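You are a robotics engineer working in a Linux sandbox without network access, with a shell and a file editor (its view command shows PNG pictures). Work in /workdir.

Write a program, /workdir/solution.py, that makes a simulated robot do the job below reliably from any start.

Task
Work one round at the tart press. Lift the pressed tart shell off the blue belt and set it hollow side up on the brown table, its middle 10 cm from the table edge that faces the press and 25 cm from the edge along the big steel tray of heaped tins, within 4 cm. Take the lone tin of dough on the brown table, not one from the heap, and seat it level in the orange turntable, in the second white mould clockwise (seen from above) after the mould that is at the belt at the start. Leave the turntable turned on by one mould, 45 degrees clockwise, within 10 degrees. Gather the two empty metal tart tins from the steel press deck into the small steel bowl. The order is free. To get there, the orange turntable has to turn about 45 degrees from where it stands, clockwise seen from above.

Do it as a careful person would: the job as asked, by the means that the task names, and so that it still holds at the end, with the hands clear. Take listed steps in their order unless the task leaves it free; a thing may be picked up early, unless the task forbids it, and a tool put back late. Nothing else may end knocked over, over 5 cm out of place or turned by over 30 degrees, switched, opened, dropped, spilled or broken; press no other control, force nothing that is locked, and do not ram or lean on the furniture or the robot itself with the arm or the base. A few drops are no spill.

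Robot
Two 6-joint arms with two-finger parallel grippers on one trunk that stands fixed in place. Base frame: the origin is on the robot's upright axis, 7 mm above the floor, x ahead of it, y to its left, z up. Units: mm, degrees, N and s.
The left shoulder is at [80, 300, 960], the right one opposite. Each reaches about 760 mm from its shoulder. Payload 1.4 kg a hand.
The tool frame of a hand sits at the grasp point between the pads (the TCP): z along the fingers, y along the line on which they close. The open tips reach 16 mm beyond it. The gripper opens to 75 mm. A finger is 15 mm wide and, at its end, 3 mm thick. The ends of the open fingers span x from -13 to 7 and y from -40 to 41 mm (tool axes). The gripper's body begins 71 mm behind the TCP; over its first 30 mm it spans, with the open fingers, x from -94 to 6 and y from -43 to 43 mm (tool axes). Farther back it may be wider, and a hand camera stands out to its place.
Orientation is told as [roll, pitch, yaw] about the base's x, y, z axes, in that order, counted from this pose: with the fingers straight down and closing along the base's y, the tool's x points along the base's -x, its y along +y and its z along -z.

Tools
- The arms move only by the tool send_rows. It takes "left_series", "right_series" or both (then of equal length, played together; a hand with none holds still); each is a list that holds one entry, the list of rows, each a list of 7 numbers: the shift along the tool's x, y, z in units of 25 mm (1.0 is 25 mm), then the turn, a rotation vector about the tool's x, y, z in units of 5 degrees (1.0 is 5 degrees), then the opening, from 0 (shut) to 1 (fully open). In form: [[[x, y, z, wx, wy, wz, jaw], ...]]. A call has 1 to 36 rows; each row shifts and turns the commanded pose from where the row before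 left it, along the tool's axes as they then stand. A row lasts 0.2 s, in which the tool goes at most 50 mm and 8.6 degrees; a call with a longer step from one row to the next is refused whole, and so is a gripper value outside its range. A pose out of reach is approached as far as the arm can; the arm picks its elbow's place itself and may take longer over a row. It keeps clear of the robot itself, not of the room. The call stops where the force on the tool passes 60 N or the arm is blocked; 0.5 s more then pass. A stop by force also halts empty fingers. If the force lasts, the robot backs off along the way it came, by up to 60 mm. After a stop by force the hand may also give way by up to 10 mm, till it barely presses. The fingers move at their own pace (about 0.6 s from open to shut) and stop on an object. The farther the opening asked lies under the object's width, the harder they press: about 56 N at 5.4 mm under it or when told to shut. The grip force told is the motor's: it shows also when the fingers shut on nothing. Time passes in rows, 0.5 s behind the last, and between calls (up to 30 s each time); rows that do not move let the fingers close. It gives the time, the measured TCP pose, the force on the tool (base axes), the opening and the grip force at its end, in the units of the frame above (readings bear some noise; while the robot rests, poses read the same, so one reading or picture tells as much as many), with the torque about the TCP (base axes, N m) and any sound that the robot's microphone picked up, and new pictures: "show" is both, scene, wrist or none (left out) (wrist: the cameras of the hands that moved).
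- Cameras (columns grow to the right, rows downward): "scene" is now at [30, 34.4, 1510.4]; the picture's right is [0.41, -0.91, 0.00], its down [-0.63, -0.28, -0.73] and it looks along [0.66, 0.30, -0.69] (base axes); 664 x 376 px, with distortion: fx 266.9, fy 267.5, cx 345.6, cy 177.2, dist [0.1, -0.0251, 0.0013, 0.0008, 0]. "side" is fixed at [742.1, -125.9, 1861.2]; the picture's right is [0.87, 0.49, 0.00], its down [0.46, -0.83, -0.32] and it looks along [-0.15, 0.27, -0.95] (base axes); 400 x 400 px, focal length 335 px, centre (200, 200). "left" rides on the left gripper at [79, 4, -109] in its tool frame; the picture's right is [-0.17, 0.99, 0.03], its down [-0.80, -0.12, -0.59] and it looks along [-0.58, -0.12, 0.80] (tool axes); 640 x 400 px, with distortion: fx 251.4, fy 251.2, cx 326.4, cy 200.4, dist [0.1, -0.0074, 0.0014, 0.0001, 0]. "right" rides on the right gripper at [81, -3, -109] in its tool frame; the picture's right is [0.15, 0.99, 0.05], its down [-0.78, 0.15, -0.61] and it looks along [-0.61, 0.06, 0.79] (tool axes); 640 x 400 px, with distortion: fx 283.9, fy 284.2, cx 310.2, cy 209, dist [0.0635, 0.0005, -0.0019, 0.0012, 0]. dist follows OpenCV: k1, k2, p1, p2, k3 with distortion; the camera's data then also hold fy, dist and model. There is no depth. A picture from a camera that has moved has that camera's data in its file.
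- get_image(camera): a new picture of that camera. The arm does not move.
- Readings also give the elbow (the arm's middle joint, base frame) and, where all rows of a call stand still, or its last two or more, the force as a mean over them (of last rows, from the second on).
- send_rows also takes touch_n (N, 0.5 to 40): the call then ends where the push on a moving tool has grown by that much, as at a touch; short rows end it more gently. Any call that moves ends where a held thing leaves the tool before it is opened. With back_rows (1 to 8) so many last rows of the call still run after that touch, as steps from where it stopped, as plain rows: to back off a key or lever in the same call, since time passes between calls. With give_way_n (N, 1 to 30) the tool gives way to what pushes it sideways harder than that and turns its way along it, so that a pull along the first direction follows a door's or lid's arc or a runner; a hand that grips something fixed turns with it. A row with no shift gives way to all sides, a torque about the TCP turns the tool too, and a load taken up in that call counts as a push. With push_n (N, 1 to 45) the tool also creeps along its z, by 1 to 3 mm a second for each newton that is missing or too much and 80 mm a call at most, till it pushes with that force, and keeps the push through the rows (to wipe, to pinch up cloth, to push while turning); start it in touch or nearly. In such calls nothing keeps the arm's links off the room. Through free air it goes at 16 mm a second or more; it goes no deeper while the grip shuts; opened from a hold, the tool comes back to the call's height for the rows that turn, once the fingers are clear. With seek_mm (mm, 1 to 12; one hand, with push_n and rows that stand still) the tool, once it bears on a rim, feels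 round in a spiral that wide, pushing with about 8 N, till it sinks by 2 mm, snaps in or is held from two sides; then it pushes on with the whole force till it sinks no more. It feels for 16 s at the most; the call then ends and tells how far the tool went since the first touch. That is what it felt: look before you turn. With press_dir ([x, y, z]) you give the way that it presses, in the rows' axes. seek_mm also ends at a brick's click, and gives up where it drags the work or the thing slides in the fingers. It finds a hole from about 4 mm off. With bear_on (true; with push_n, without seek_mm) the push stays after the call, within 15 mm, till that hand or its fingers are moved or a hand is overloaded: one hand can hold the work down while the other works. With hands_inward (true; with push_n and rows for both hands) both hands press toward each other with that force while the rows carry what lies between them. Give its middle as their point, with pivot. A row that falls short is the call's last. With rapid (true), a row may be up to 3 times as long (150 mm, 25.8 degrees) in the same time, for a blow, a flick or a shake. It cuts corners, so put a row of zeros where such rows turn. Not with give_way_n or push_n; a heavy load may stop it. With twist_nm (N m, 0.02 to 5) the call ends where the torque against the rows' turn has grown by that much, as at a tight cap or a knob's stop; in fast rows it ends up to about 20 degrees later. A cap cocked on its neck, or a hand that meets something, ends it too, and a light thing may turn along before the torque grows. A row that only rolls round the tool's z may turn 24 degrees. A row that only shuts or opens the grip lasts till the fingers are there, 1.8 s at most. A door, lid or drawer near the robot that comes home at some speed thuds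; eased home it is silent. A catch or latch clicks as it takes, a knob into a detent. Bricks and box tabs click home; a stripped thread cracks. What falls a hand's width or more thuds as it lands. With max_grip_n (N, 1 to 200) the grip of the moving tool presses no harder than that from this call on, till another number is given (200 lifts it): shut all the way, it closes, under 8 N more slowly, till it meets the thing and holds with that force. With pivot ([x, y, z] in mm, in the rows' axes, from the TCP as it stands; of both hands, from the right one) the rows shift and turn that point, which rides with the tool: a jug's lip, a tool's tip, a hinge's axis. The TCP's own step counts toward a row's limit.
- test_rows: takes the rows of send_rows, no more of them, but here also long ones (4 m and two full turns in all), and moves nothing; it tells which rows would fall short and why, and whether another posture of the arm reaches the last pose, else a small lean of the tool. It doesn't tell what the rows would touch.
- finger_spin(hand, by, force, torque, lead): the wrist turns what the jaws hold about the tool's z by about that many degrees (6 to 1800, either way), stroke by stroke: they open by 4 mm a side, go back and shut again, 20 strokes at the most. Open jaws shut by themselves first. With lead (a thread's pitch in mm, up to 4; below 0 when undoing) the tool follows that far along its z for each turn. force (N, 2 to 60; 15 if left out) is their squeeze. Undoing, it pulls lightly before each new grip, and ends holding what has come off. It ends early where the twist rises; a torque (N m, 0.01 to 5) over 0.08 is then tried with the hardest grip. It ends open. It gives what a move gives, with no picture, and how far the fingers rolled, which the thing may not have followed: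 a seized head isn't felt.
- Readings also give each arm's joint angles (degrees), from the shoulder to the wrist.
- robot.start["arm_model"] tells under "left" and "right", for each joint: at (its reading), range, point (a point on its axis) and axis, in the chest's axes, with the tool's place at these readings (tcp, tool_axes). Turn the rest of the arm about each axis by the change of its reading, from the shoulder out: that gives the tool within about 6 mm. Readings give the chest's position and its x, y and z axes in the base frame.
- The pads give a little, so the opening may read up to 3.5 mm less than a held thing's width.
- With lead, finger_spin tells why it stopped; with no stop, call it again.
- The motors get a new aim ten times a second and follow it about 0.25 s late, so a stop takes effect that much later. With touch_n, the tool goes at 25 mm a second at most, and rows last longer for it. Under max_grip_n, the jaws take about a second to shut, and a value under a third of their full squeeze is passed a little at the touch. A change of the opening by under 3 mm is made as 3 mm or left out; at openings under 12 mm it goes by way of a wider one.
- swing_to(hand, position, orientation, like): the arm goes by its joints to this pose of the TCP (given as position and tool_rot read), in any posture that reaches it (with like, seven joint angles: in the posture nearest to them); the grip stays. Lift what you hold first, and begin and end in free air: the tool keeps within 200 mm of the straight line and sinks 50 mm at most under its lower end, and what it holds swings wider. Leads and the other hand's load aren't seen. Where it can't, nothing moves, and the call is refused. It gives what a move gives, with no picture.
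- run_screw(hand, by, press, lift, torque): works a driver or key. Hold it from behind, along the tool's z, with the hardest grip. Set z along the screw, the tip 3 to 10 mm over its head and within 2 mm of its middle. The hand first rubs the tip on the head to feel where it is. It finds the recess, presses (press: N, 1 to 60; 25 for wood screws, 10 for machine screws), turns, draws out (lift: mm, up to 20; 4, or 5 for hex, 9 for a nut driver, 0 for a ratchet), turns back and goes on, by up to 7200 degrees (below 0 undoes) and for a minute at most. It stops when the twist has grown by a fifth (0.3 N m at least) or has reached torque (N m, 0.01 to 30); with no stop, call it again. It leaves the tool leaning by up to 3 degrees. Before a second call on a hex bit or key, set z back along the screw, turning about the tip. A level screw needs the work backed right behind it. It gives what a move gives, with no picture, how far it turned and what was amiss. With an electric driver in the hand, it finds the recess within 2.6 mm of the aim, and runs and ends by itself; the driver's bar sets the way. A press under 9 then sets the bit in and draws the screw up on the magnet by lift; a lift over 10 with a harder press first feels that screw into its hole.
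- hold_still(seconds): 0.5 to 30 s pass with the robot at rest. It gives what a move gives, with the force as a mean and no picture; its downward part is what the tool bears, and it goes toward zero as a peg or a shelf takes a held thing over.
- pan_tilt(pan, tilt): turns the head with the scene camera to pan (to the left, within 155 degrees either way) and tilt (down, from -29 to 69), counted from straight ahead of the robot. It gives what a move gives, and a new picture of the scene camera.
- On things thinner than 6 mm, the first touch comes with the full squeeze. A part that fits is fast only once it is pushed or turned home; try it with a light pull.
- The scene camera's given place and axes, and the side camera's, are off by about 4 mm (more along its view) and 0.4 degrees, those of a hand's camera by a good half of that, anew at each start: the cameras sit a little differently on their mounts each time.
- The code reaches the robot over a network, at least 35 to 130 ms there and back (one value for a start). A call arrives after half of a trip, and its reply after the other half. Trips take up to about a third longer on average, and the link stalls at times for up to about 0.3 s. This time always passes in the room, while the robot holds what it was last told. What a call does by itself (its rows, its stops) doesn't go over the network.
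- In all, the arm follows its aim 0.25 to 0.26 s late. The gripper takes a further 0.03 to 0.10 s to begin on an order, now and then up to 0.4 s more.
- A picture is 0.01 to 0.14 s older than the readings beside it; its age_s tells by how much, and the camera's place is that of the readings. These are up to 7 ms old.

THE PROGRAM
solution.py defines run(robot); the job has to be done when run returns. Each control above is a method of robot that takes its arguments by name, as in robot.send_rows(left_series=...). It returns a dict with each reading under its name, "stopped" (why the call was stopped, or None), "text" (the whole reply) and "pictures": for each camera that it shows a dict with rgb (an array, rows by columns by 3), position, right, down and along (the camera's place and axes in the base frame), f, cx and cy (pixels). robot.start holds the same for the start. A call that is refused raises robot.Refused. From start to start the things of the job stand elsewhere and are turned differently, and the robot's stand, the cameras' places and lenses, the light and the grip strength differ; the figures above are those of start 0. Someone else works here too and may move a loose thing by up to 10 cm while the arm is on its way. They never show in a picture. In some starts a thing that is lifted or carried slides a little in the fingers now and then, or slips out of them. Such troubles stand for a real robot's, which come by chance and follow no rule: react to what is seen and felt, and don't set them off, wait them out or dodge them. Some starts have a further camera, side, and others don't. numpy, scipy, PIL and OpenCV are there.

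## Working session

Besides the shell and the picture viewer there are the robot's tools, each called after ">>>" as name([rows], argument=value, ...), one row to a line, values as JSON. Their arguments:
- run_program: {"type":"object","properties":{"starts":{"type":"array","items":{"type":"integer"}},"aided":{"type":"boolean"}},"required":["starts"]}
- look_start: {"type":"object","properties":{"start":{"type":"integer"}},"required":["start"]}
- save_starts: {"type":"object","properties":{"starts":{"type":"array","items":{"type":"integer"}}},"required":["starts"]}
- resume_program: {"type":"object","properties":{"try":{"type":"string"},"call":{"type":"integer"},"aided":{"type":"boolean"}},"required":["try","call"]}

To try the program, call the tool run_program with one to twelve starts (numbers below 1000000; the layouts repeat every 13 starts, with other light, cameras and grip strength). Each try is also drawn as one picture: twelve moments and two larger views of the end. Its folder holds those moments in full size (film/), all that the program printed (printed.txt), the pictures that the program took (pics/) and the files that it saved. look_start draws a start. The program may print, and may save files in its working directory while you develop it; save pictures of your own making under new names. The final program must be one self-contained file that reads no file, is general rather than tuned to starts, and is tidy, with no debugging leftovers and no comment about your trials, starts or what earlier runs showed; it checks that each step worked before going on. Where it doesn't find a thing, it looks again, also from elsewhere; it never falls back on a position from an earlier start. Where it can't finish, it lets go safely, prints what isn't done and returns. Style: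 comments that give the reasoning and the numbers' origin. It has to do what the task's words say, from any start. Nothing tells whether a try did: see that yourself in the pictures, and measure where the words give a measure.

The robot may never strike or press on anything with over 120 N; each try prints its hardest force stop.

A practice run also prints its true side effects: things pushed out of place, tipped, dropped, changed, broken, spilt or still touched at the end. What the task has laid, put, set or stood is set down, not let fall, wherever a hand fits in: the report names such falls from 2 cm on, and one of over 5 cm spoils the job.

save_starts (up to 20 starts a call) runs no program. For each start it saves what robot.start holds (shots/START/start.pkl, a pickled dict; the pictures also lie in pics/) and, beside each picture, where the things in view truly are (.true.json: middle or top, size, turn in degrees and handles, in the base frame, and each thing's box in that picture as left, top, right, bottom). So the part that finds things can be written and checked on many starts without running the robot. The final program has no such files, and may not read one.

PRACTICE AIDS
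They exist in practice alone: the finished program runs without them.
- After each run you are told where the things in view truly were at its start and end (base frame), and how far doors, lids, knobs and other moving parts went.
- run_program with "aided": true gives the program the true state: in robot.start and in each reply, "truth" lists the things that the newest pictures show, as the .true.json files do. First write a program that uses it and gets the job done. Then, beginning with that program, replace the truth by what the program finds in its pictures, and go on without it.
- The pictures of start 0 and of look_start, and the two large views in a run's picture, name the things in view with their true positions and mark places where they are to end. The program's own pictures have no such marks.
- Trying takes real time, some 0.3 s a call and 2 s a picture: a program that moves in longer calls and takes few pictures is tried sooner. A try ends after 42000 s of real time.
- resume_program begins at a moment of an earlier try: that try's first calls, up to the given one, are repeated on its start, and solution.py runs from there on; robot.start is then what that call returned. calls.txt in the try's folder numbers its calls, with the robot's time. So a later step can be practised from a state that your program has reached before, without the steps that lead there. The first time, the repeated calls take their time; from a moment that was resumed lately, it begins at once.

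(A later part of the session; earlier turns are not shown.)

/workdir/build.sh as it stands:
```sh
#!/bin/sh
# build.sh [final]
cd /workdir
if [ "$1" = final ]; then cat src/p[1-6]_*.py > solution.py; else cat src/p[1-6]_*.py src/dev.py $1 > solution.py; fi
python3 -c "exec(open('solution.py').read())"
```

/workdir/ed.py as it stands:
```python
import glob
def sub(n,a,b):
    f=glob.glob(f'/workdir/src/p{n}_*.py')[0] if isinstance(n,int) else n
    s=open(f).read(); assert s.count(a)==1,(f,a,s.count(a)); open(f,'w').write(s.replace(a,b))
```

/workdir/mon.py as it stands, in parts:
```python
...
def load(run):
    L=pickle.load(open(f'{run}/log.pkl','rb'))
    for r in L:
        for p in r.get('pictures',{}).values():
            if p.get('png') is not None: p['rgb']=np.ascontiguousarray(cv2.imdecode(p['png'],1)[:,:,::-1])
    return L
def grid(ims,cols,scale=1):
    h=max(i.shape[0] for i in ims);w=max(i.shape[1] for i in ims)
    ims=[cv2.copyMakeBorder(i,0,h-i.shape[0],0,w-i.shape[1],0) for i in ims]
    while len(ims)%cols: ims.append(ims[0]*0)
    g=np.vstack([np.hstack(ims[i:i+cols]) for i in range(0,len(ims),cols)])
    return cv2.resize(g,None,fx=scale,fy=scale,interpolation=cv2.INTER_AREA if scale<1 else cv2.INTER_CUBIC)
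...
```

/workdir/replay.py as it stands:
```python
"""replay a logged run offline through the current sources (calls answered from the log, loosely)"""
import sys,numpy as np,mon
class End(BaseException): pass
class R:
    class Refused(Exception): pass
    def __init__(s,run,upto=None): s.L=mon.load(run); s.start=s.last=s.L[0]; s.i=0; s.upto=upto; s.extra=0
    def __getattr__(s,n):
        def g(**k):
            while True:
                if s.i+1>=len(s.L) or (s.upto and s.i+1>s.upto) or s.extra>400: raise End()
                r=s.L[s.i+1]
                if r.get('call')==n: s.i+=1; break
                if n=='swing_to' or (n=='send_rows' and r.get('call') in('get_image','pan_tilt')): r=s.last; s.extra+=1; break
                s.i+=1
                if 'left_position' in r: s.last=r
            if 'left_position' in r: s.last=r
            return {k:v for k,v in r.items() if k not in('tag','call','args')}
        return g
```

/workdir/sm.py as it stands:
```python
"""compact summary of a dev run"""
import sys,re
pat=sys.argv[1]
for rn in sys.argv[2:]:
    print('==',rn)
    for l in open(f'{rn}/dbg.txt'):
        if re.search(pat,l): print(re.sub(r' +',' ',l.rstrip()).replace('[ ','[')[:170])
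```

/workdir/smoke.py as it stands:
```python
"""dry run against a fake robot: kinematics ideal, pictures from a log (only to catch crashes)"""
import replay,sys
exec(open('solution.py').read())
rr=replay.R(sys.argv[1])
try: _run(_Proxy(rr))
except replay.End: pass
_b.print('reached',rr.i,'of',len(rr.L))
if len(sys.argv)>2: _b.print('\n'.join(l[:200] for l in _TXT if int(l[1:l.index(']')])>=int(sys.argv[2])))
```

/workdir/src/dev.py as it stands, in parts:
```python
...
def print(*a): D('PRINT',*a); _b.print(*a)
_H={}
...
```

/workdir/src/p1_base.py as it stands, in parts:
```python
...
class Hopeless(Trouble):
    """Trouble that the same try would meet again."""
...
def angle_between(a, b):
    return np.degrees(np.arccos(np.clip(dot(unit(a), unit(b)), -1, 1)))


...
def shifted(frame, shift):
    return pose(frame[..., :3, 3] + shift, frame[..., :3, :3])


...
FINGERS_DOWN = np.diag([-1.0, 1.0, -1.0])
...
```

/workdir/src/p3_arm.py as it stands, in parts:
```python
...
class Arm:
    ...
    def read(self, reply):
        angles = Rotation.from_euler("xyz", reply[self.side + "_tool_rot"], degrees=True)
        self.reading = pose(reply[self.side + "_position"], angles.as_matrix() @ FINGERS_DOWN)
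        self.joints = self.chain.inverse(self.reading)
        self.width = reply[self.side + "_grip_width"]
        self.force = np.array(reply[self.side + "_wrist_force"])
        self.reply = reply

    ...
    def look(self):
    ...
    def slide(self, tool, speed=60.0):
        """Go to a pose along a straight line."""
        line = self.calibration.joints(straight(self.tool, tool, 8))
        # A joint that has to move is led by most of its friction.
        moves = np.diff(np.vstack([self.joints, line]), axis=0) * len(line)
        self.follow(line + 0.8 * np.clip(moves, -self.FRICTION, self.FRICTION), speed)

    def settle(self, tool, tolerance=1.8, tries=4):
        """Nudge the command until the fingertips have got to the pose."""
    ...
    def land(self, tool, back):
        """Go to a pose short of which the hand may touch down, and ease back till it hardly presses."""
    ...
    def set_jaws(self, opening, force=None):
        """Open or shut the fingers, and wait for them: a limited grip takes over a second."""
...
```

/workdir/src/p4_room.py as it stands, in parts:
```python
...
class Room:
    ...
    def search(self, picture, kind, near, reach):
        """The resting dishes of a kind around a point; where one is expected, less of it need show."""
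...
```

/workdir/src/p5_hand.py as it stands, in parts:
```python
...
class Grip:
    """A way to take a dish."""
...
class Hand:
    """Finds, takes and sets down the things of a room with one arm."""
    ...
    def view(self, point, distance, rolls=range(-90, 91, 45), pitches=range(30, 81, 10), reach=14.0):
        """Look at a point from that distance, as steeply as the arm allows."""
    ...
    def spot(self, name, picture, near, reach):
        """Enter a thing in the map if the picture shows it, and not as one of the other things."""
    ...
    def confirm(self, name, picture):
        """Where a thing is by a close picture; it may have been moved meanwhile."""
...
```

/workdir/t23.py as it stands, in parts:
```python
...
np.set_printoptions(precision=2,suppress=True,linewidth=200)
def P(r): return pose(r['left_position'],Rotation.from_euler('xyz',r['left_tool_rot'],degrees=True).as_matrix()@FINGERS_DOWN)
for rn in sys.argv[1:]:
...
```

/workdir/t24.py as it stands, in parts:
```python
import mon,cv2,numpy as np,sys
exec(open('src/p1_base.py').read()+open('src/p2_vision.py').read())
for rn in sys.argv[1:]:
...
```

>>> run_program(starts=[2,3,4,6,9,10], aided=true)

```text
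start 2: the program ran to its end; ended at 276 s after 161 calls; force stops 0; side effects: none; picture: runs/012_start2/film.png
truly, at the start (base frame, mm): tart shell middle [718.0, 375.0, 859.0], turned -134.0 degrees; brown table top [705.0, 82.0, 795.0], turned -129.0 degrees; tin of dough middle [633.0, 218.0, 802.0], turned -10.0 degrees; front mould top [341.0, 524.0, 852.0], turned -129.0 degrees; orange turntable middle [419.0, 634.0, 835.0], turned to -0.0 degrees (shut 0.0, open 360.0); browned tart tin middle [443.0, 394.0, 801.0], turned -129.0 degrees; small steel bowl middle [582.0, 94.0, 825.0], turned 61.0 degrees; browned tart tin middle [541.0, 416.0, 801.0], turned -54.0 degrees; tin of dough middle [429.0, -321.0, 825.0], turned 65.0 degrees; tin of dough middle [353.0, -288.0, 821.0], turned 145.0 degrees; tin of dough middle [471.0, -305.0, 849.0], turned 75.0 degrees; tin of dough middle [431.0, -308.0, 807.0], turned 64.0 degrees; tin of dough middle [392.0, -240.0, 827.0], turned 96.0 degrees; checked cloth middle [197.0, 645.0, 794.0], its own corners [[164.0, 718.0, 736.0], [105.0, 569.0, 781.0], [263.0, 550.0, 796.0], [281.0, 733.0, 798.0]], 87% lying open; tin of dough middle [354.0, -289.0, 807.0], turned -128.0 degrees; dough crumb middle [255.0, 672.0, 835.0], turned -29.0 degrees
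truly, at the end (base frame, mm): tart shell middle [664.0, 191.0, 802.0], turned -167.0 degrees; brown table top [705.0, 82.0, 795.0], turned -129.0 degrees; tin of dough middle [286.0, 613.0, 859.0], turned -10.0 degrees; front mould top [286.0, 612.0, 852.0], turned -174.0 degrees; orange turntable middle [419.0, 634.0, 835.0], turned to 45.2 degrees (shut 0.0, open 360.0); browned tart tin middle [582.0, 94.0, 805.0], turned -162.0 degrees; small steel bowl middle [582.0, 94.0, 825.0], turned 61.0 degrees; browned tart tin middle [583.0, 95.0, 810.0], turned -92.0 degrees; tin of dough middle [429.0, -321.0, 825.0], turned 65.0 degrees; tin of dough middle [353.0, -288.0, 821.0], turned 145.0 degrees; tin of dough middle [471.0, -305.0, 849.0], turned 75.0 degrees; tin of dough middle [431.0, -308.0, 807.0], turned 64.0 degrees; tin of dough middle [392.0, -240.0, 827.0], turned 96.0 degrees; tin of dough middle [354.0, -289.0, 807.0], turned -128.0 degrees; tin of dough middle [413.0, -328.0, 793.0], turned 125.0 degrees; tin of dough middle [355.0, -289.0, 792.0], turned -4.0 degrees
truly, parts that move: orange turntable turns from 0 (shut) to 360 (open) degrees: -0 at the start, -0 to 45.2 on the way, 45.2 at the end; third ejector pin slides from 0 (shut) to 14 (open) mm: -0 at the start, -0 to -0 on the way, -0 at the end; second ejector pin slides from 0 (shut) to 14 (open) mm: -0 at the start, -0 to -0 on the way, -0 at the end
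Trouble: the tin of dough does not show where it was.
Trouble: the turntable is not turned on without the tin in its mould.
Trouble: the left arm stopped: stopped in row 6 (left hand): the held thing left the tool; the commanded pose is now the measured one.
The round is done.

start 3: the program ran to its end; ended at 268 s after 157 calls; force stops 0; side effects: none; picture: runs/012_start3/film.png
truly, at the start (base frame, mm): tart shell middle [794.0, 237.0, 867.0], turned -134.0 degrees; brown table top [756.0, -68.0, 802.0], turned -134.0 degrees; tin of dough middle [647.0, 28.0, 809.0], turned 128.0 degrees; front mould top [433.0, 405.0, 859.0], turned -134.0 degrees; orange turntable middle [521.0, 508.0, 843.0], turned to -0.0 degrees (shut 0.0, open 360.0); browned tart tin middle [523.0, 266.0, 809.0], turned -134.0 degrees; small steel bowl middle [612.0, -118.0, 833.0], turned -15.0 degrees; browned tart tin middle [623.0, 279.0, 809.0], turned -59.0 degrees; tin of dough middle [434.0, -298.0, 850.0], turned -102.0 degrees; tin of dough middle [378.0, -322.0, 836.0], turned 52.0 degrees; tin of dough middle [405.0, -269.0, 830.0], turned -53.0 degrees; tin of dough middle [375.0, -289.0, 815.0], turned -172.0 degrees; tin of dough middle [449.0, -304.0, 825.0], turned 8.0 degrees; tin of dough middle [415.0, -360.0, 834.0], turned 91.0 degrees; tin of dough middle [424.0, -350.0, 815.0], turned -141.0 degrees; tin of dough middle [390.0, -222.0, 837.0], turned 177.0 degrees
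truly, at the end (base frame, mm): tart shell middle [710.0, 57.0, 809.0], turned -149.0 degrees; brown table top [756.0, -68.0, 802.0], turned -134.0 degrees; tin of dough middle [386.0, 500.0, 867.0], turned 123.0 degrees; front mould top [387.0, 501.0, 859.0], turned 180.0 degrees; orange turntable middle [521.0, 508.0, 843.0], turned to 46.3 degrees (shut 0.0, open 360.0); browned tart tin middle [612.0, -118.0, 813.0], turned 167.0 degrees; small steel bowl middle [612.0, -118.0, 833.0], turned -15.0 degrees; browned tart tin middle [611.0, -112.0, 820.0], turned -122.0 degrees; tin of dough middle [434.0, -298.0, 850.0], turned -102.0 degrees; tin of dough middle [378.0, -322.0, 836.0], turned 52.0 degrees; tin of dough middle [405.0, -269.0, 830.0], turned -53.0 degrees; tin of dough middle [375.0, -289.0, 815.0], turned -172.0 degrees; tin of dough middle [449.0, -304.0, 825.0], turned 8.0 degrees; tin of dough middle [415.0, -360.0, 834.0], turned 91.0 degrees; tin of dough middle [424.0, -350.0, 815.0], turned -141.0 degrees; tin of dough middle [390.0, -222.0, 837.0], turned 177.0 degrees
truly, parts that move: orange turntable turns from 0 (shut) to 360 (open) degrees: -0 at the start, -0 to 46.3 on the way, 46.3 at the end; third ejector pin slides from 0 (shut) to 14 (open) mm: -0 at the start, -0 to -0 on the way, -0 at the end; second ejector pin slides from 0 (shut) to 14 (open) mm: -0 at the start, -0 to -0 on the way, -0 at the end
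Trouble: the first empty tin is not between the fingers.
The round is done.

start 4: the program ran to its end; ended at 227 s after 133 calls; force stops 0; side effects: none; picture: runs/012_start4/film.png
truly, at the start (base frame, mm): tart shell middle [770.0, 255.0, 873.0], turned -135.0 degrees; brown table top [740.0, -41.0, 808.0], turned -132.0 degrees; tin of dough middle [679.0, 87.0, 815.0], turned 178.0 degrees; front mould top [403.0, 422.0, 865.0], turned -132.0 degrees; orange turntable middle [488.0, 527.0, 849.0], turned to -0.0 degrees (shut 0.0, open 360.0); browned tart tin middle [497.0, 286.0, 815.0], turned -132.0 degrees; small steel bowl middle [620.0, -74.0, 838.0], turned 45.0 degrees; browned tart tin middle [597.0, 302.0, 815.0], turned -57.0 degrees; tin of dough middle [319.0, -282.0, 825.0], turned 123.0 degrees; tin of dough middle [294.0, -266.0, 832.0], turned -69.0 degrees; tin of dough middle [371.0, -307.0, 841.0], turned 53.0 degrees; tin of dough middle [315.0, -338.0, 806.0], turned 6.0 degrees; tin of dough middle [366.0, -273.0, 821.0], turned -170.0 degrees; tin of dough middle [255.0, -283.0, 806.0], turned 11.0 degrees; tin of dough middle [325.0, -213.0, 850.0], turned 177.0 degrees; tin of dough middle [320.0, -336.0, 792.0], turned 72.0 degrees
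truly, at the end (base frame, mm): tart shell middle [706.0, 72.0, 815.0], turned -151.0 degrees; brown table top [740.0, -41.0, 808.0], turned -132.0 degrees; tin of dough middle [352.0, 515.0, 873.0], turned 171.0 degrees; front mould top [353.0, 515.0, 865.0], turned -178.0 degrees; orange turntable middle [488.0, 527.0, 849.0], turned to 45.9 degrees (shut 0.0, open 360.0); browned tart tin middle [618.0, -73.0, 819.0], turned 173.0 degrees; small steel bowl middle [618.0, -73.0, 838.0], turned 45.0 degrees; browned tart tin middle [617.0, -72.0, 823.0], turned -113.0 degrees; tin of dough middle [319.0, -282.0, 825.0], turned 123.0 degrees; tin of dough middle [294.0, -266.0, 832.0], turned -69.0 degrees; tin of dough middle [371.0, -307.0, 841.0], turned 53.0 degrees; tin of dough middle [315.0, -338.0, 806.0], turned 6.0 degrees; tin of dough middle [366.0, -273.0, 821.0], turned -170.0 degrees; tin of dough middle [255.0, -283.0, 806.0], turned 11.0 degrees; tin of dough middle [325.0, -213.0, 850.0], turned 177.0 degrees; tin of dough middle [320.0, -336.0, 792.0], turned 72.0 degrees
truly, parts that move: orange turntable turns from 0 (shut) to 360 (open) degrees: -0 at the start, -0 to 45.9 on the way, 45.9 at the end; third ejector pin slides from 0 (shut) to 14 (open) mm: -0 at the start, -0 to -0 on the way, -0 at the end; second ejector pin slides from 0 (shut) to 14 (open) mm: -0 at the start, -0 to -0 on the way, -0 at the end; first ejector pin slides from 0 (shut) to 14 (open) mm: -0 at the start, -0 to -0 on the way, -0 at the end
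The round is done.

start 6: the program ran to its end; ended at 231 s after 143 calls; force stops 0; side effects: none; picture: runs/012_start6/film.png
truly, at the start (base frame, mm): tart shell middle [745.0, 301.0, 872.0], turned -132.0 degrees; brown table top [715.0, -6.0, 807.0], turned -134.0 degrees; tin of dough middle [616.0, 125.0, 814.0], turned 87.0 degrees; front mould top [390.0, 466.0, 864.0], turned -134.0 degrees; orange turntable middle [478.0, 569.0, 847.0], turned to -0.0 degrees (shut 0.0, open 360.0); browned tart tin middle [442.0, 337.0, 813.0], turned 136.0 degrees; small steel bowl middle [667.0, -36.0, 837.0], turned -36.0 degrees; browned tart tin middle [574.0, 326.0, 813.0], turned -22.0 degrees; tin of dough middle [337.0, -262.0, 841.0], turned 52.0 degrees; tin of dough middle [326.0, -354.0, 834.0], turned 138.0 degrees; tin of dough middle [333.0, -344.0, 819.0], turned -133.0 degrees; tin of dough middle [281.0, -292.0, 805.0], turned 5.0 degrees; tin of dough middle [376.0, -302.0, 834.0], turned 92.0 degrees; tin of dough middle [286.0, -236.0, 824.0], turned 122.0 degrees; tin of dough middle [334.0, -345.0, 805.0], turned -9.0 degrees; tin of dough middle [334.0, -228.0, 819.0], turned -171.0 degrees
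truly, at the end (base frame, mm): tart shell middle [685.0, 110.0, 814.0], turned -147.0 degrees; brown table top [715.0, -6.0, 807.0], turned -134.0 degrees; tin of dough middle [345.0, 559.0, 871.0], turned 91.0 degrees; front mould top [343.0, 559.0, 864.0], turned -179.0 degrees; orange turntable middle [478.0, 569.0, 847.0], turned to 45.0 degrees (shut 0.0, open 360.0); small steel bowl middle [667.0, -36.0, 837.0], turned -37.0 degrees; browned tart tin middle [666.0, -37.0, 822.0], turned -41.0 degrees; tin of dough middle [337.0, -262.0, 841.0], turned 52.0 degrees; tin of dough middle [326.0, -354.0, 834.0], turned 138.0 degrees; tin of dough middle [333.0, -344.0, 819.0], turned -133.0 degrees; tin of dough middle [281.0, -292.0, 805.0], turned 5.0 degrees; tin of dough middle [376.0, -302.0, 834.0], turned 92.0 degrees; tin of dough middle [286.0, -236.0, 824.0], turned 122.0 degrees; tin of dough middle [334.0, -345.0, 805.0], turned -9.0 degrees; tin of dough middle [334.0, -228.0, 819.0], turned -171.0 degrees; tin of dough middle [384.0, -289.0, 819.0], turned -140.0 degrees
truly, parts that move: orange turntable turns from 0 (shut) to 360 (open) degrees: -0 at the start, -0 to 45 on the way, 45 at the end; third ejector pin slides from 0 (shut) to 14 (open) mm: -0 at the start, -0 to -0 on the way, -0 at the end; second ejector pin slides from 0 (shut) to 14 (open) mm: -0 at the start, -0 to -0 on the way, -0 at the end
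The round is done.

start 9: the program ran to its end; ended at 229 s after 138 calls; force stops 0; side effects: none; picture: runs/012_start9/film.png
truly, at the start (base frame, mm): tart shell middle [773.0, 305.0, 859.0], turned -131.0 degrees; brown table top [758.0, 16.0, 794.0], turned -128.0 degrees; tin of dough middle [670.0, 131.0, 801.0], turned 170.0 degrees; front mould top [391.0, 456.0, 851.0], turned -128.0 degrees; orange turntable middle [469.0, 566.0, 835.0], turned to -0.0 degrees (shut 0.0, open 360.0); browned tart tin middle [472.0, 344.0, 801.0], turned -129.0 degrees; small steel bowl middle [672.0, -34.0, 824.0], turned -146.0 degrees; browned tart tin middle [609.0, 336.0, 801.0], turned 51.0 degrees; tin of dough middle [406.0, -273.0, 827.0], turned 57.0 degrees; tin of dough middle [446.0, -308.0, 826.0], turned 97.0 degrees; tin of dough middle [408.0, -357.0, 821.0], turned 145.0 degrees; tin of dough middle [409.0, -357.0, 806.0], turned -127.0 degrees; tin of dough middle [454.0, -297.0, 806.0], turned -135.0 degrees; tin of dough middle [459.0, -244.0, 842.0], turned -97.0 degrees; tin of dough middle [353.0, -252.0, 811.0], turned 127.0 degrees; tin of dough middle [399.0, -240.0, 806.0], turned -166.0 degrees
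truly, at the end (base frame, mm): tart shell middle [715.0, 127.0, 801.0], turned -153.0 degrees; brown table top [758.0, 16.0, 794.0], turned -128.0 degrees; tin of dough middle [336.0, 547.0, 858.0], turned 175.0 degrees; front mould top [335.0, 548.0, 851.0], turned -175.0 degrees; orange turntable middle [469.0, 566.0, 835.0], turned to 46.9 degrees (shut 0.0, open 360.0); browned tart tin middle [672.0, -34.0, 805.0], turned 160.0 degrees; small steel bowl middle [672.0, -35.0, 824.0], turned -146.0 degrees; browned tart tin middle [671.0, -34.0, 810.0], turned 1.0 degrees; tin of dough middle [406.0, -273.0, 827.0], turned 57.0 degrees; tin of dough middle [446.0, -308.0, 826.0], turned 97.0 degrees; tin of dough middle [408.0, -357.0, 821.0], turned 145.0 degrees; tin of dough middle [409.0, -357.0, 806.0], turned -127.0 degrees; tin of dough middle [454.0, -297.0, 806.0], turned -135.0 degrees; tin of dough middle [459.0, -244.0, 842.0], turned -97.0 degrees; tin of dough middle [353.0, -252.0, 811.0], turned 127.0 degrees; tin of dough middle [399.0, -240.0, 806.0], turned -166.0 degrees
truly, parts that move: orange turntable turns from 0 (shut) to 360 (open) degrees: -0 at the start, -0 to 46.9 on the way, 46.9 at the end; third ejector pin slides from 0 (shut) to 14 (open) mm: -0 at the start, -0 to -0 on the way, -0 at the end; second ejector pin slides from 0 (shut) to 14 (open) mm: -0 at the start, -0 to -0 on the way, -0 at the end
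The round is done.

start 10: the program ran to its end; ended at 269 s after 150 calls; force stops 0; side effects: none; picture: runs/012_start10/film.png
truly, at the start (base frame, mm): tart shell middle [801.0, 249.0, 856.0], turned -141.0 degrees; brown table top [754.0, -61.0, 791.0], turned -135.0 degrees; tin of dough middle [668.0, 70.0, 798.0], turned -170.0 degrees; front mould top [440.0, 419.0, 848.0], turned -135.0 degrees; orange turntable middle [530.0, 519.0, 832.0], turned to -0.0 degrees (shut 0.0, open 360.0); browned tart tin middle [492.0, 296.0, 798.0], turned 132.0 degrees; small steel bowl middle [688.0, -119.0, 821.0], turned 3.0 degrees; browned tart tin middle [639.0, 285.0, 798.0], turned -74.0 degrees; tin of dough middle [427.0, -285.0, 839.0], turned -104.0 degrees; tin of dough middle [371.0, -307.0, 824.0], turned 50.0 degrees; tin of dough middle [399.0, -255.0, 819.0], turned -54.0 degrees; tin of dough middle [407.0, -346.0, 823.0], turned 90.0 degrees; tin of dough middle [443.0, -291.0, 814.0], turned 7.0 degrees; tin of dough middle [368.0, -274.0, 804.0], turned -173.0 degrees; tin of dough middle [417.0, -336.0, 804.0], turned -142.0 degrees; tin of dough middle [480.0, -347.0, 847.0], turned -54.0 degrees
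truly, at the end (base frame, mm): tart shell middle [716.0, 57.0, 798.0], turned -160.0 degrees; brown table top [754.0, -61.0, 791.0], turned -135.0 degrees; tin of dough middle [395.0, 514.0, 856.0], turned 179.0 degrees; front mould top [395.0, 513.0, 848.0], turned 180.0 degrees; orange turntable middle [530.0, 519.0, 832.0], turned to 45.6 degrees (shut 0.0, open 360.0); browned tart tin middle [686.0, -118.0, 802.0], turned 83.0 degrees; small steel bowl middle [685.0, -118.0, 821.0], turned 3.0 degrees; browned tart tin middle [683.0, -117.0, 808.0], turned -117.0 degrees; tin of dough middle [427.0, -285.0, 839.0], turned -104.0 degrees; tin of dough middle [371.0, -307.0, 824.0], turned 50.0 degrees; tin of dough middle [399.0, -255.0, 819.0], turned -54.0 degrees; tin of dough middle [407.0, -346.0, 823.0], turned 90.0 degrees; tin of dough middle [443.0, -291.0, 814.0], turned 7.0 degrees; tin of dough middle [368.0, -274.0, 804.0], turned -173.0 degrees; tin of dough middle [417.0, -336.0, 804.0], turned -142.0 degrees; tin of dough middle [480.0, -347.0, 847.0], turned -54.0 degrees
truly, parts that move: orange turntable turns from 0 (shut) to 360 (open) degrees: -0 at the start, -0 to 45.6 on the way, 45.6 at the end; third ejector pin slides from 0 (shut) to 14 (open) mm: -0 at the start, -0 to -0 on the way, -0 at the end; second ejector pin slides from 0 (shut) to 14 (open) mm: -0 at the start, -0 to -0 on the way, -0 at the end; first ejector pin slides from 0 (shut) to 14 (open) mm: -0 at the start, -0 to -0 on the way, -0 at the end
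Trouble: the second empty tin does not show where it was.
The round is done.
```

```bash
cd /workdir && cp solution.py old/sol_012.py; python3 sm.py 'PRINT|spot tin of|jaws|turned|land|REFUSED' runs/012_start2 | head -50; python3 sm.py 'PRINT|jaws \(0|land|REFUSED|NONE' runs/012_start3
```

```text
== runs/012_start2
[19] spot tin of dough 15 [429.1 -190.3 13.6] s 0.94 lean 2 el 66 true-est [-11.2 1.3 10.2] tilt 0
[22] spot tin of dough 15 [427.3 -189.4 13.7] s 0.93 lean 1 el 35 true-est [-10.4 -0.5 10.1] tilt 0
[24] spot tin of dough 15 NONE true-est [40.6 0.5 10.8] tilt 0
[24] PRINT Trouble: the tin of dough does not show where it was.
[29] spot tin of dough 15 NONE true-est [40.6 0.5 10.8] tilt 0
[29] spot tin of dough 130 [468.3 -158.2 12.9] s 0.94 lean 3 el 56 true-est [-10.9 1.6 10.9] tilt 0
[32] spot tin of dough 15 [471.3 -154.7 12. ] s 0.91 lean 0 el 27 true-est [-15.4 0.8 11.8] tilt 0
[38] spot tin of dough 15 [466.6 -156.8 15. ] s 0.89 lean 1 el 14 true-est [-10.4 -0.5 8.8] tilt 0
[39] land 1 [-0.5 0.2 -0. ] F [-12.8 0.2 0.9]
[40] jaws (0, 10) 69.00 13.30
[47] land 1 [-1. -0.5 -1. ] F [-0.3 -0.2 2.1]
[48] jaws (75.0,) 75.00 0.00
[52] spot tin of dough 15 [9.3 -136. 72.4] s 0.85 lean 17 el 71 true-est [-9. 3. 8.4] tilt 0
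[59] spot tin of dough 15 [8.6 -135.8 69. ] s 0.88 lean 1 el 72 true-est [-8.5 2.4 11.8] tilt 0
[59] turned 0.00
[77] spot tin of dough 15 [-94.7 -102. 70.2] s 0.84 lean 18 el 72 true-est [-3.9 0.5 10.6] tilt 0
[79] PRINT Trouble: the turntable is not turned on without the tin in its mould.
[92] land 3 [-2.5 -0.4 1. ] F [-3.6 -1.3 4.4]
[93] jaws (0, 4) 8.60 4.30
[94] PRINT Trouble: the left arm stopped: stopped in row 6 (left hand): the held thing left the tool; the commanded pose is now the measured one.
[103] land 1 [-1.9 0.1 0. ] F [-4.4 0.3 1. ]
[104] jaws (16,) 16.10 0.20
[117] land 2 [-6.4 -1.4 4.4] F [-2.2 -3.3 2.7]
[118] jaws (0, 15) 2.70 11.80
[125] land 1 [-0.3 1.7 0.7] F [-1.2 0.8 1.4]
[126] jaws (14,) 14.40 0.10
[141] land 2 [-4.9 -0.4 2.8] F [-3.6 -1.8 4.4]
[142] jaws (0, 15) 2.70 12.50
[150] land 1 [-0.6 1.1 0.1] F [0.7 0.2 1.3]
[151] jaws (14,) 14.40 0.10
[158] spot tin of dough 15 [-92.3 -100.7 69.7] s 0.87 lean 3 el 72 true-est [-6.5 1. 11. ] tilt 0
[158] turned 45.01
[161] PRINT The round is done.
== runs/012_start3
[26] land 1 [-1. -0.3 -0. ] F [-8. 4.6 0.9]
[27] jaws (0, 10) 69.00 12.60
[35] land 2 [0.5 0.3 -0. ] F [-1.5 -1. 0.3]
[69] land 1 [-0.8 -0.7 1.6] F [-9.6 1.4 1.9]
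[70] jaws (0, 4) 6.80 4.40
[79] land 3 [2.1 -0.9 1.9] F [-7.3 3.7 1.6]
[92] land 1 [-1.3 0.6 -1.2] F [-4.2 -0.2 1.8]
[93] jaws (0, 15) 0.00 0.20
[93] PRINT Trouble: the first empty tin is not between the fingers.
[107] land 2 [-5.5 1. 1.8] F [-4.8 -0.5 2.3]
[108] jaws (0, 15) 4.00 15.20
[117] land 2 [1.3 0.2 1. ] F [6.8 -5.7 0.1]
[123] spot first empty tin 160 NONE true-est [5.3 -3.9 -50.2] tilt 0
[135] land 3 [-2.6 -0.6 1.9] F [-10.4 0.5 5.5]
[136] jaws (0, 15) 3.80 16.30
[146] land 3 [1.5 0. 0.3] F [3.1 -1.8 1. ]
[152] spot second empty tin 160 NONE true-est [4.2 1.9 -43. ] tilt 13
[157] PRINT The round is done.
```

```bash
cd /workdir && python3 sm.py '^\[(8[2-9]|9[0-9]|10[0-9])\]' runs/012_start2 | cut -c1-150; python3 sm.py '^\[(8[3-9]|9[0-9]|10[0-9])\]' runs/012_start3 | cut -c1-150; python3 - <<'EOF'
import mon,cv2,numpy as np
A=mon.load('runs/012_start2');B=mon.load('runs/012_start3')
print([(i,r['left_grip_width']) for i,r in enumerate(A) if 92<i<105 and 'left_grip_width' in r])
def P(L,lo,hi): return [cv2.putText(r['pictures']['left']['rgb'][:,:,::-1].copy(),str(i),(5,25),0,0.8,(0,255,0),2) for i,r in enumerate(L) if lo<=i<=hi and 'left' in r.get('pictures',{})]
ims=P(A,52,52)+P(A,87,101)+P(B,89,99)
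cv2.imwrite('tmp/a.png',mon.grid(ims,3,0.75))
EOF
```

```text
== runs/012_start2
[84] look shell[-3.4_-0.8_2._]
[84] spot tart shell 15 [397.6 -13.8 71.4] s 0.95 lean 2 el 60 true-est [-11.7 0.6 9.6] tilt 3
[84] grip tart shell at [370.9 -38.9 76.4] pitch 49 swing -0 roll 87 elbow 54
[87] look shell[-1.9_3.2_1.4]
[87] spot tart shell 15 [395. -12.3 71.6] s 0.95 lean 2 el 47 true-est [-10.6 -2.1 9.4] tilt 3
[88] settle 0 [0.1 -0.2 -0.9] F [0.8 -0.5 1.2]
[89] look shell[0.5_-0.6_-0.4]
[89] spot tart shell 15 [395.6 -12.5 71. ] s 0.94 lean 2 el 38 true-est [-10.9 -1.6 10. ] tilt 3
[92] settle 2 [-2.5 -0.4 1. ] F [-3.6 -1.3 4.4]
[92] land 3 [-2.5 -0.4 1. ] F [-3.6 -1.3 4.4]
[93] jaws (0, 4) 8.60 4.30
[94] TEXT complish/place_shell/take/lift_off/slide ['stopped in row 6 (left hand): the held thing left the tool; the commanded pose is now the measure
[94] PRINT Trouble: the left arm stopped: stopped in row 6 (left hand): the held thing left the tool; the commanded pose is now the measured one.
[97] release at [436.3 -197.9 21.3] pitch 49 swing -16 roll 101 elbow 80 rim [0. 0. 2.5] tilt 0
[99] look
[99] hold [-0. 22. 31.4] [-0.8 68.2 -73.1] w 4.20 true-est [-11.6 1.6 8.3] tilt 4
[99] release at [435.7 -199.3 23.5] pitch 47 swing -16 roll 100 elbow 82 rim [0. 0. 2.] tilt 0
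[102] settle 1 [-0.3 -0.1 -0.1] F [1.5 -0.3 -0.5]
[103] settle 0 [-1.9 0.1 0. ] F [-4.4 0.3 1. ]
[103] land 1 [-1.9 0.1 0. ] F [-4.4 0.3 1. ]
[104] jaws (16,) 16.10 0.20
[108] look
[108] spot tart shell 15 [472.5 -191.9 14.2] s 0.97 lean 0 el 65 true-est [-13.2 2.6 9.8] tilt 0
== runs/012_start3
[84] look
[84] spot tart shell 15 [448.9 -195.3 14.3] s 0.97 lean 1 el 46 true-est [4.5 -3.6 -5.5] tilt 0
[86] look tin[1.2_-1.3_-6.5] shell[-3.__9.8_5.9]
[86] spot first empty tin 15 [167.4 -173.1 12.3] s 0.87 lean 0 el 72 true-est [5. -5.7 -3.9] tilt 0
[86] grip empty tin at [139. -195.9 18.8] pitch 52 swing -0 roll 86 elbow 116
[89] look tin[4.4_-4.4_-6.9] tin[4.5_-2._-5.5]
[89] spot first empty tin 15 [168.1 -173.5 12. ] s 0.79 lean 3 el 49 true-est [4.8 -4.9 -3.7] tilt 0
[90] settle 0 [-0.9 0.9 -1.1] F [-0.4 0.4 2.3]
[91] look
[91] spot first empty tin 15 [164.9 -178.3 13.8] s 0.73 lean 6 el 41 true-est [10.4 -3.7 -5.4] tilt 0
[92] settle 0 [-1.3 0.6 -1.2] F [-4.2 -0.2 1.8]
[92] land 1 [-1.3 0.6 -1.2] F [-4.2 -0.2 1.8]
[93] jaws (0, 15) 0.00 0.20
[93] PRINT Trouble: the first empty tin is not between the fingers.
[98] look
[98] spot first empty tin 15 [173.3 -170.9 12.2] s 0.87 lean 1 el 70 true-est [5.2 -3.2 -3.9] tilt 0
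[98] grip empty tin at [144.8 -193.6 18.8] pitch 52 swing -0 roll 86 elbow 114
[101] look tin[6.1_-0.6_-6.6] tin[4.8_-0.8_-6.2]
[101] spot first empty tin 15 [172.4 -168.6 12.1] s 0.79 lean 4 el 50 true-est [4.3 -5.5 -3.7] tilt 0
[104] settle 2 [0.3 -0.6 0.8] F [-2.5 0.7 -0.1]
[105] look tin[4.8_-5.7_-6.1]
[105] spot first empty tin 15 [173.6 -169.6 11.8] s 0.77 lean 2 el 41 true-est [4.1 -3.8 -3.5] tilt 0
[106] settle 0 [-5.4 1.6 1.5] F [-8.4 0.2 6.5]
[107] land 2 [-5.5 1. 1.8] F [-4.8 -0.5 2.3]
[108] jaws (0, 15) 4.00 15.20
[(93, 8.6), (94, 4.2), (95, 4.2), (96, 4.2), (97, 4.2), (98, 4.2), (100, 4.2), (101, 4.2), (102, 4.2), (103, 4.2), (104, 16.1)]
```

View /workdir/tmp/a.png

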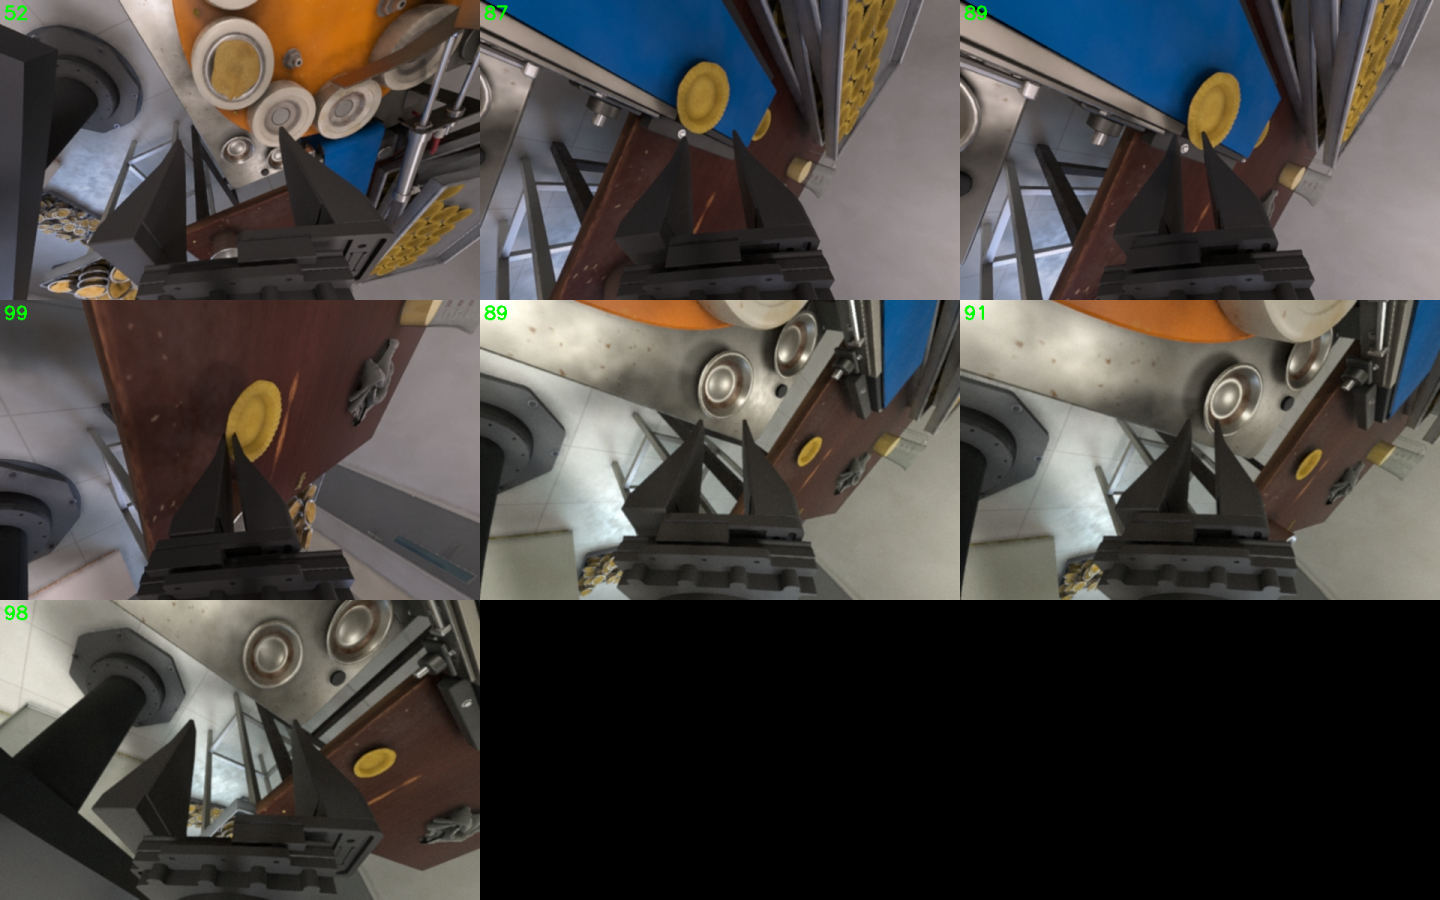

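```bash
cd /workdir && cat > t25.py <<'EOF'
"""grip widths at closing and after lifting"""
import pickle,sys,numpy as np,re
for rn in sys.argv[1:]:
    L=pickle.load(open(f'{rn}/log.pkl','rb')); out=[]
    T=open(f'{rn}/dbg.txt').read()
    for i,r in enumerate(L):
        f=r.get('args',{}).get('max_grip_n')
        if f and f!=10:
            m=re.search(rf'\[{i-1}\]   land \d+ (\[.*?\]) F (\[.*?\])',T)
            e=np.fromstring(m[1][1:-1],sep=' ');F=np.fromstring(m[2][1:-1],sep=' ')
            out.append(f"{'S' if f<7 else 'T'} w{r['left_grip_width']}>{L[i+1]['left_grip_width']} e{np.hypot(*e[:2]):.0f},{e[2]:.0f} F{F[2]:.0f}>{r['left_wrist_force'][2]:.0f}")
    print(rn[5:],' | '.join(out))
EOF
python3 t25.py runs/010_* runs/011_* runs/012_*
```

```text
Traceback (most recent call last):
  File "/workdir/t25.py", line 10, in <module>
    e=np.fromstring(m[1][1:-1],sep=' ');F=np.fromstring(m[2][1:-1],sep=' ')
                    ~^^^
TypeError: 'NoneType' object is not subscriptable
```

```bash
cd /workdir && python3 t25.py runs/012_*; sed -i 's/   land \\d/   (?:land|settle) \\d/' t25.py; python3 t25.py runs/010_*
```

```text
012_start10 S w4.5>4.5 e1,3 F3>2 | T w3.8>3.8 e7,4 F4>1 | T w2.8>2.8 e6,4 F5>1
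012_start2 S w8.6>4.2 e3,1 F4>3 | T w2.7>2.5 e7,4 F3>1 | T w2.7>2.5 e5,3 F4>2
012_start3 S w6.8>6.8 e1,2 F2>1 | T w0.0>0.0 e1,-1 F2>1 | T w4.0>3.5 e6,2 F2>1 | T w3.8>3.8 e3,2 F6>3
012_start4 S w5.6>5.6 e0,2 F3>1 | T w3.7>3.4 e2,-1 F2>2 | T w4.0>3.7 e1,1 F1>2
012_start6 S w6.3>6.3 e1,3 F4>3 | T w3.8>3.8 e6,0 F2>-1 | T w3.1>3.1 e3,1 F1>2
012_start9 S w4.2>4.2 e0,2 F0>1 | T w4.2>3.8 e1,1 F4>2 | T w3.1>3.1 e2,3 F2>0
010_start0 S w4.5>4.5 e0,3 F1>2 | T w3.9>3.7 e5,0 F10>3 | T w3.3>3.0 e1,1 F2>2
010_start1 S w5.4>5.4 e1,3 F2>2 | T w4.1>3.7 e3,2 F4>2 | T w2.4>2.4 e3,3 F4>3
010_start5 S w4.9>4.9 e5,1 F4>2 | T w13.9>16.8 e8,2 F25>3 | T w15.1>15.1 e10,1 F30>7 | T w2.6>2.3 e11,1 F33>5 | T w14.8>14.8 e9,4 F20>1 | T w15.1>15.1 e9,4 F22>0 | T w14.8>14.8 e9,5 F21>1 | T w15.4>15.4 e8,5 F20>0 | T w4.1>2.6 e8,5 F21>7
010_start7 S w5.9>5.9 e0,2 F2>1 | T w3.1>3.1 e5,2 F11>4 | T w3.2>3.1 e1,2 F6>3
010_start8 S w5.9>5.9 e2,5 F2>1 | T w2.8>2.4 e1,1 F2>1 | T w3.5>3.1 e2,0 F5>3
```

```bash
cd /workdir && cat > t26.py <<'EOF'
"""true hold of the load against the believed one, in the tool frame (x, y, along fingers)"""
import pickle,sys,numpy as np,re
exec(open('src/p1_base.py').read())
V=lambda s:np.array([float(x) for x in re.findall(r'-?\d+\.\d*',s)])
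for rn in sys.argv[1:]:
    L=pickle.load(open(f'{rn}/log.pkl','rb')); out=[]; offs=[]; want=None
    for l in open(f'{rn}/dbg.txt'):
        m=re.search(r'true-est (\[.*?\]) tilt (\d+)',l)
        if ' spot ' in l and m and 'NONE' not in l: offs.append(V(m[1]))
        if 'jaws (0' in l: want={'15':'T','4)':'S','10':'D'}[l.split('(0, ')[1][:2]]
        if ' hold ' in l and m and want:
            i=int(l[1:l.index(']')])-1
            R=Rotation.from_euler('xyz',L[i]['left_tool_rot'],degrees=True).as_matrix()@FINGERS_DOWN
            d=(V(m[1])-np.median(offs[-3:],0))@R
            out.append(f"{want} w{L[i]['left_grip_width']} {d[0]:.0f},{d[1]:.0f},{d[2]:.0f} t{m[2]}"); want=None
    print(rn[5:],' | '.join(out))
EOF
python3 t26.py runs/010_* runs/011_* runs/012_*
```

```text
010_start0 D w68.9 4,-1,-4 t1 | S w4.5 -3,-0,2 t7 | T w3.7 2,1,-3 t7 | T w2.9 1,-0,3 t9
010_start1 D w69.0 2,0,-3 t1 | S w5.4 -0,-4,0 t4 | T w3.7 0,-1,-2 t9 | T w2.4 2,0,-1 t8
010_start5 D w68.7 3,-2,-1 t0 | S w4.9 1,-1,2 t4 | T w2.3 5,-1,7 t9 | T w2.3 -3,-1,4 t9
010_start7 D w67.1 -2,-4,6 t1 | S w5.9 1,-3,3 t12 | T w3.1 1,-2,-3 t9 | T w3.1 2,-0,-1 t9
010_start8 D w68.9 2,-0,1 t1 | S w5.9 0,-3,5 t11 | T w2.4 -1,-1,-0 t9 | T w3.1 -2,-2,-0 t10
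011_start5 S w4.9 -1,-4,-1 t5 | T w2.3 0,1,4 t6 | T w3.5 0,-1,5 t9
011_start8 S w5.2 2,-3,11 t12 | T w2.4 -0,0,2 t8 | T w3.1 1,-1,-3 t6 | S w8.8 -2,-14,8 t17
012_start10 D w68.9 4,-2,-5 t1 | S w4.5 1,0,4 t13 | T w3.8 0,0,6 t8 | T w2.8 0,-0,4 t6
012_start2 D w69.0 2,-1,1 t1 | S w4.2 3,-2,-0 t4 | T w2.5 1,1,3 t7 | T w2.5 1,0,2 t7
012_start3 D w69.0 -0,-2,3 t1 | S w6.8 1,-8,6 t3 | T w3.5 -1,1,3 t8 | T w3.8 5,-0,1 t5
012_start4 D w67.6 4,-0,-1 t1 | S w5.6 1,-3,2 t3 | T w3.4 -2,0,4 t9 | T w3.7 -2,-0,3 t9
012_start6 D w66.8 1,-1,-1 t1 | S w6.3 2,-2,0 t2 | T w3.8 1,1,2 t7 | T w3.1 -1,-0,2 t9
012_start9 D w68.6 6,-4,-7 t1 | S w4.2 -2,-2,4 t7 | T w3.8 2,-1,-2 t8 | T w3.1 0,-1,2 t10
```

```bash
cd /workdir && python3 - <<'EOF'
from ed import sub
sub(5,'''        tool = shifted(offset, self.confirm(name, self.look()))
        arm.slide(shifted(tool, back))
        arm.settle(shifted(tool, back))
        tool = shifted(offset, self.confirm(name, self.look()))
        arm.land(tool, back)
''','''        places = [spot.centre, self.confirm(name, self.look())]
        arm.slide(shifted(offset, places[-1] + back))
        arm.settle(shifted(offset, places[-1] + back))
        # A glint or a finger before the rim can spoil one picture of the three.
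        tool = shifted(offset, np.median([*places, self.confirm(name, self.look())], axis=0))
        arm.land(tool, back)
''')
sub(5,'''        self.arm.set_jaws(0, grip.force)
''','''        if grip.wall:
            # Half shut, the lower finger is off the ground, so that the wall can be taken deeper.
            self.arm.set_jaws(grip.opening - 7, grip.force)
            self.arm.land(shifted(tool, 2 * tool[:3, 2]), -tool[:3, 2])
        self.arm.set_jaws(0, grip.force)
''')
sub(5,'widths=(2, 9)','widths=(2, 11)')
sub(5,'''    def check_hold(self, picture=None):''','''    def lies_level(self, name, seen):
        """From above, two pixels of error look like a lean of 15 degrees, so a flatter view has the last word."""
        if angle_between(seen.normal, Z) > 9:
            place = self.room.things[name].centre
            seen = self.spot(name, self.view(place, 220, [0], [40, 50, 60]), place, 15) or seen
        return angle_between(seen.normal, Z) <= 9

    def check_hold(self, picture=None):''')
sub(6,'''< 5 and angle_between(tin.normal, Z) < 9''','''< 5 and self.hand.lies_level("tin of dough", tin)''')
sub(6,'''< 28 and angle_between(shell.normal, Z) < 12''','''< 28 and self.hand.lies_level("tart shell", shell)''')
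EOF
cat > e7.py <<'EOF'
DRAG = Grip((-1, 0, 7), 18.0, (90, -90), 24, 0)
_take=Hand.take
def _t(s,name):
    if name=='tin of dough' and not _H.get('dragged'):
        _H['dragged']=1; raise Hopeless('test')
    return _take(s,name)
Hand.take=_t
_ll=Hand.lies_level
def _l(s,name,seen):
    seen.normal=X; return _ll(s,name,seen)
Hand.lies_level=_l
EOF
./build.sh e7.py && python3 smoke.py runs/012_start10 | tail -8
```

```text
reached 150 of 151
```

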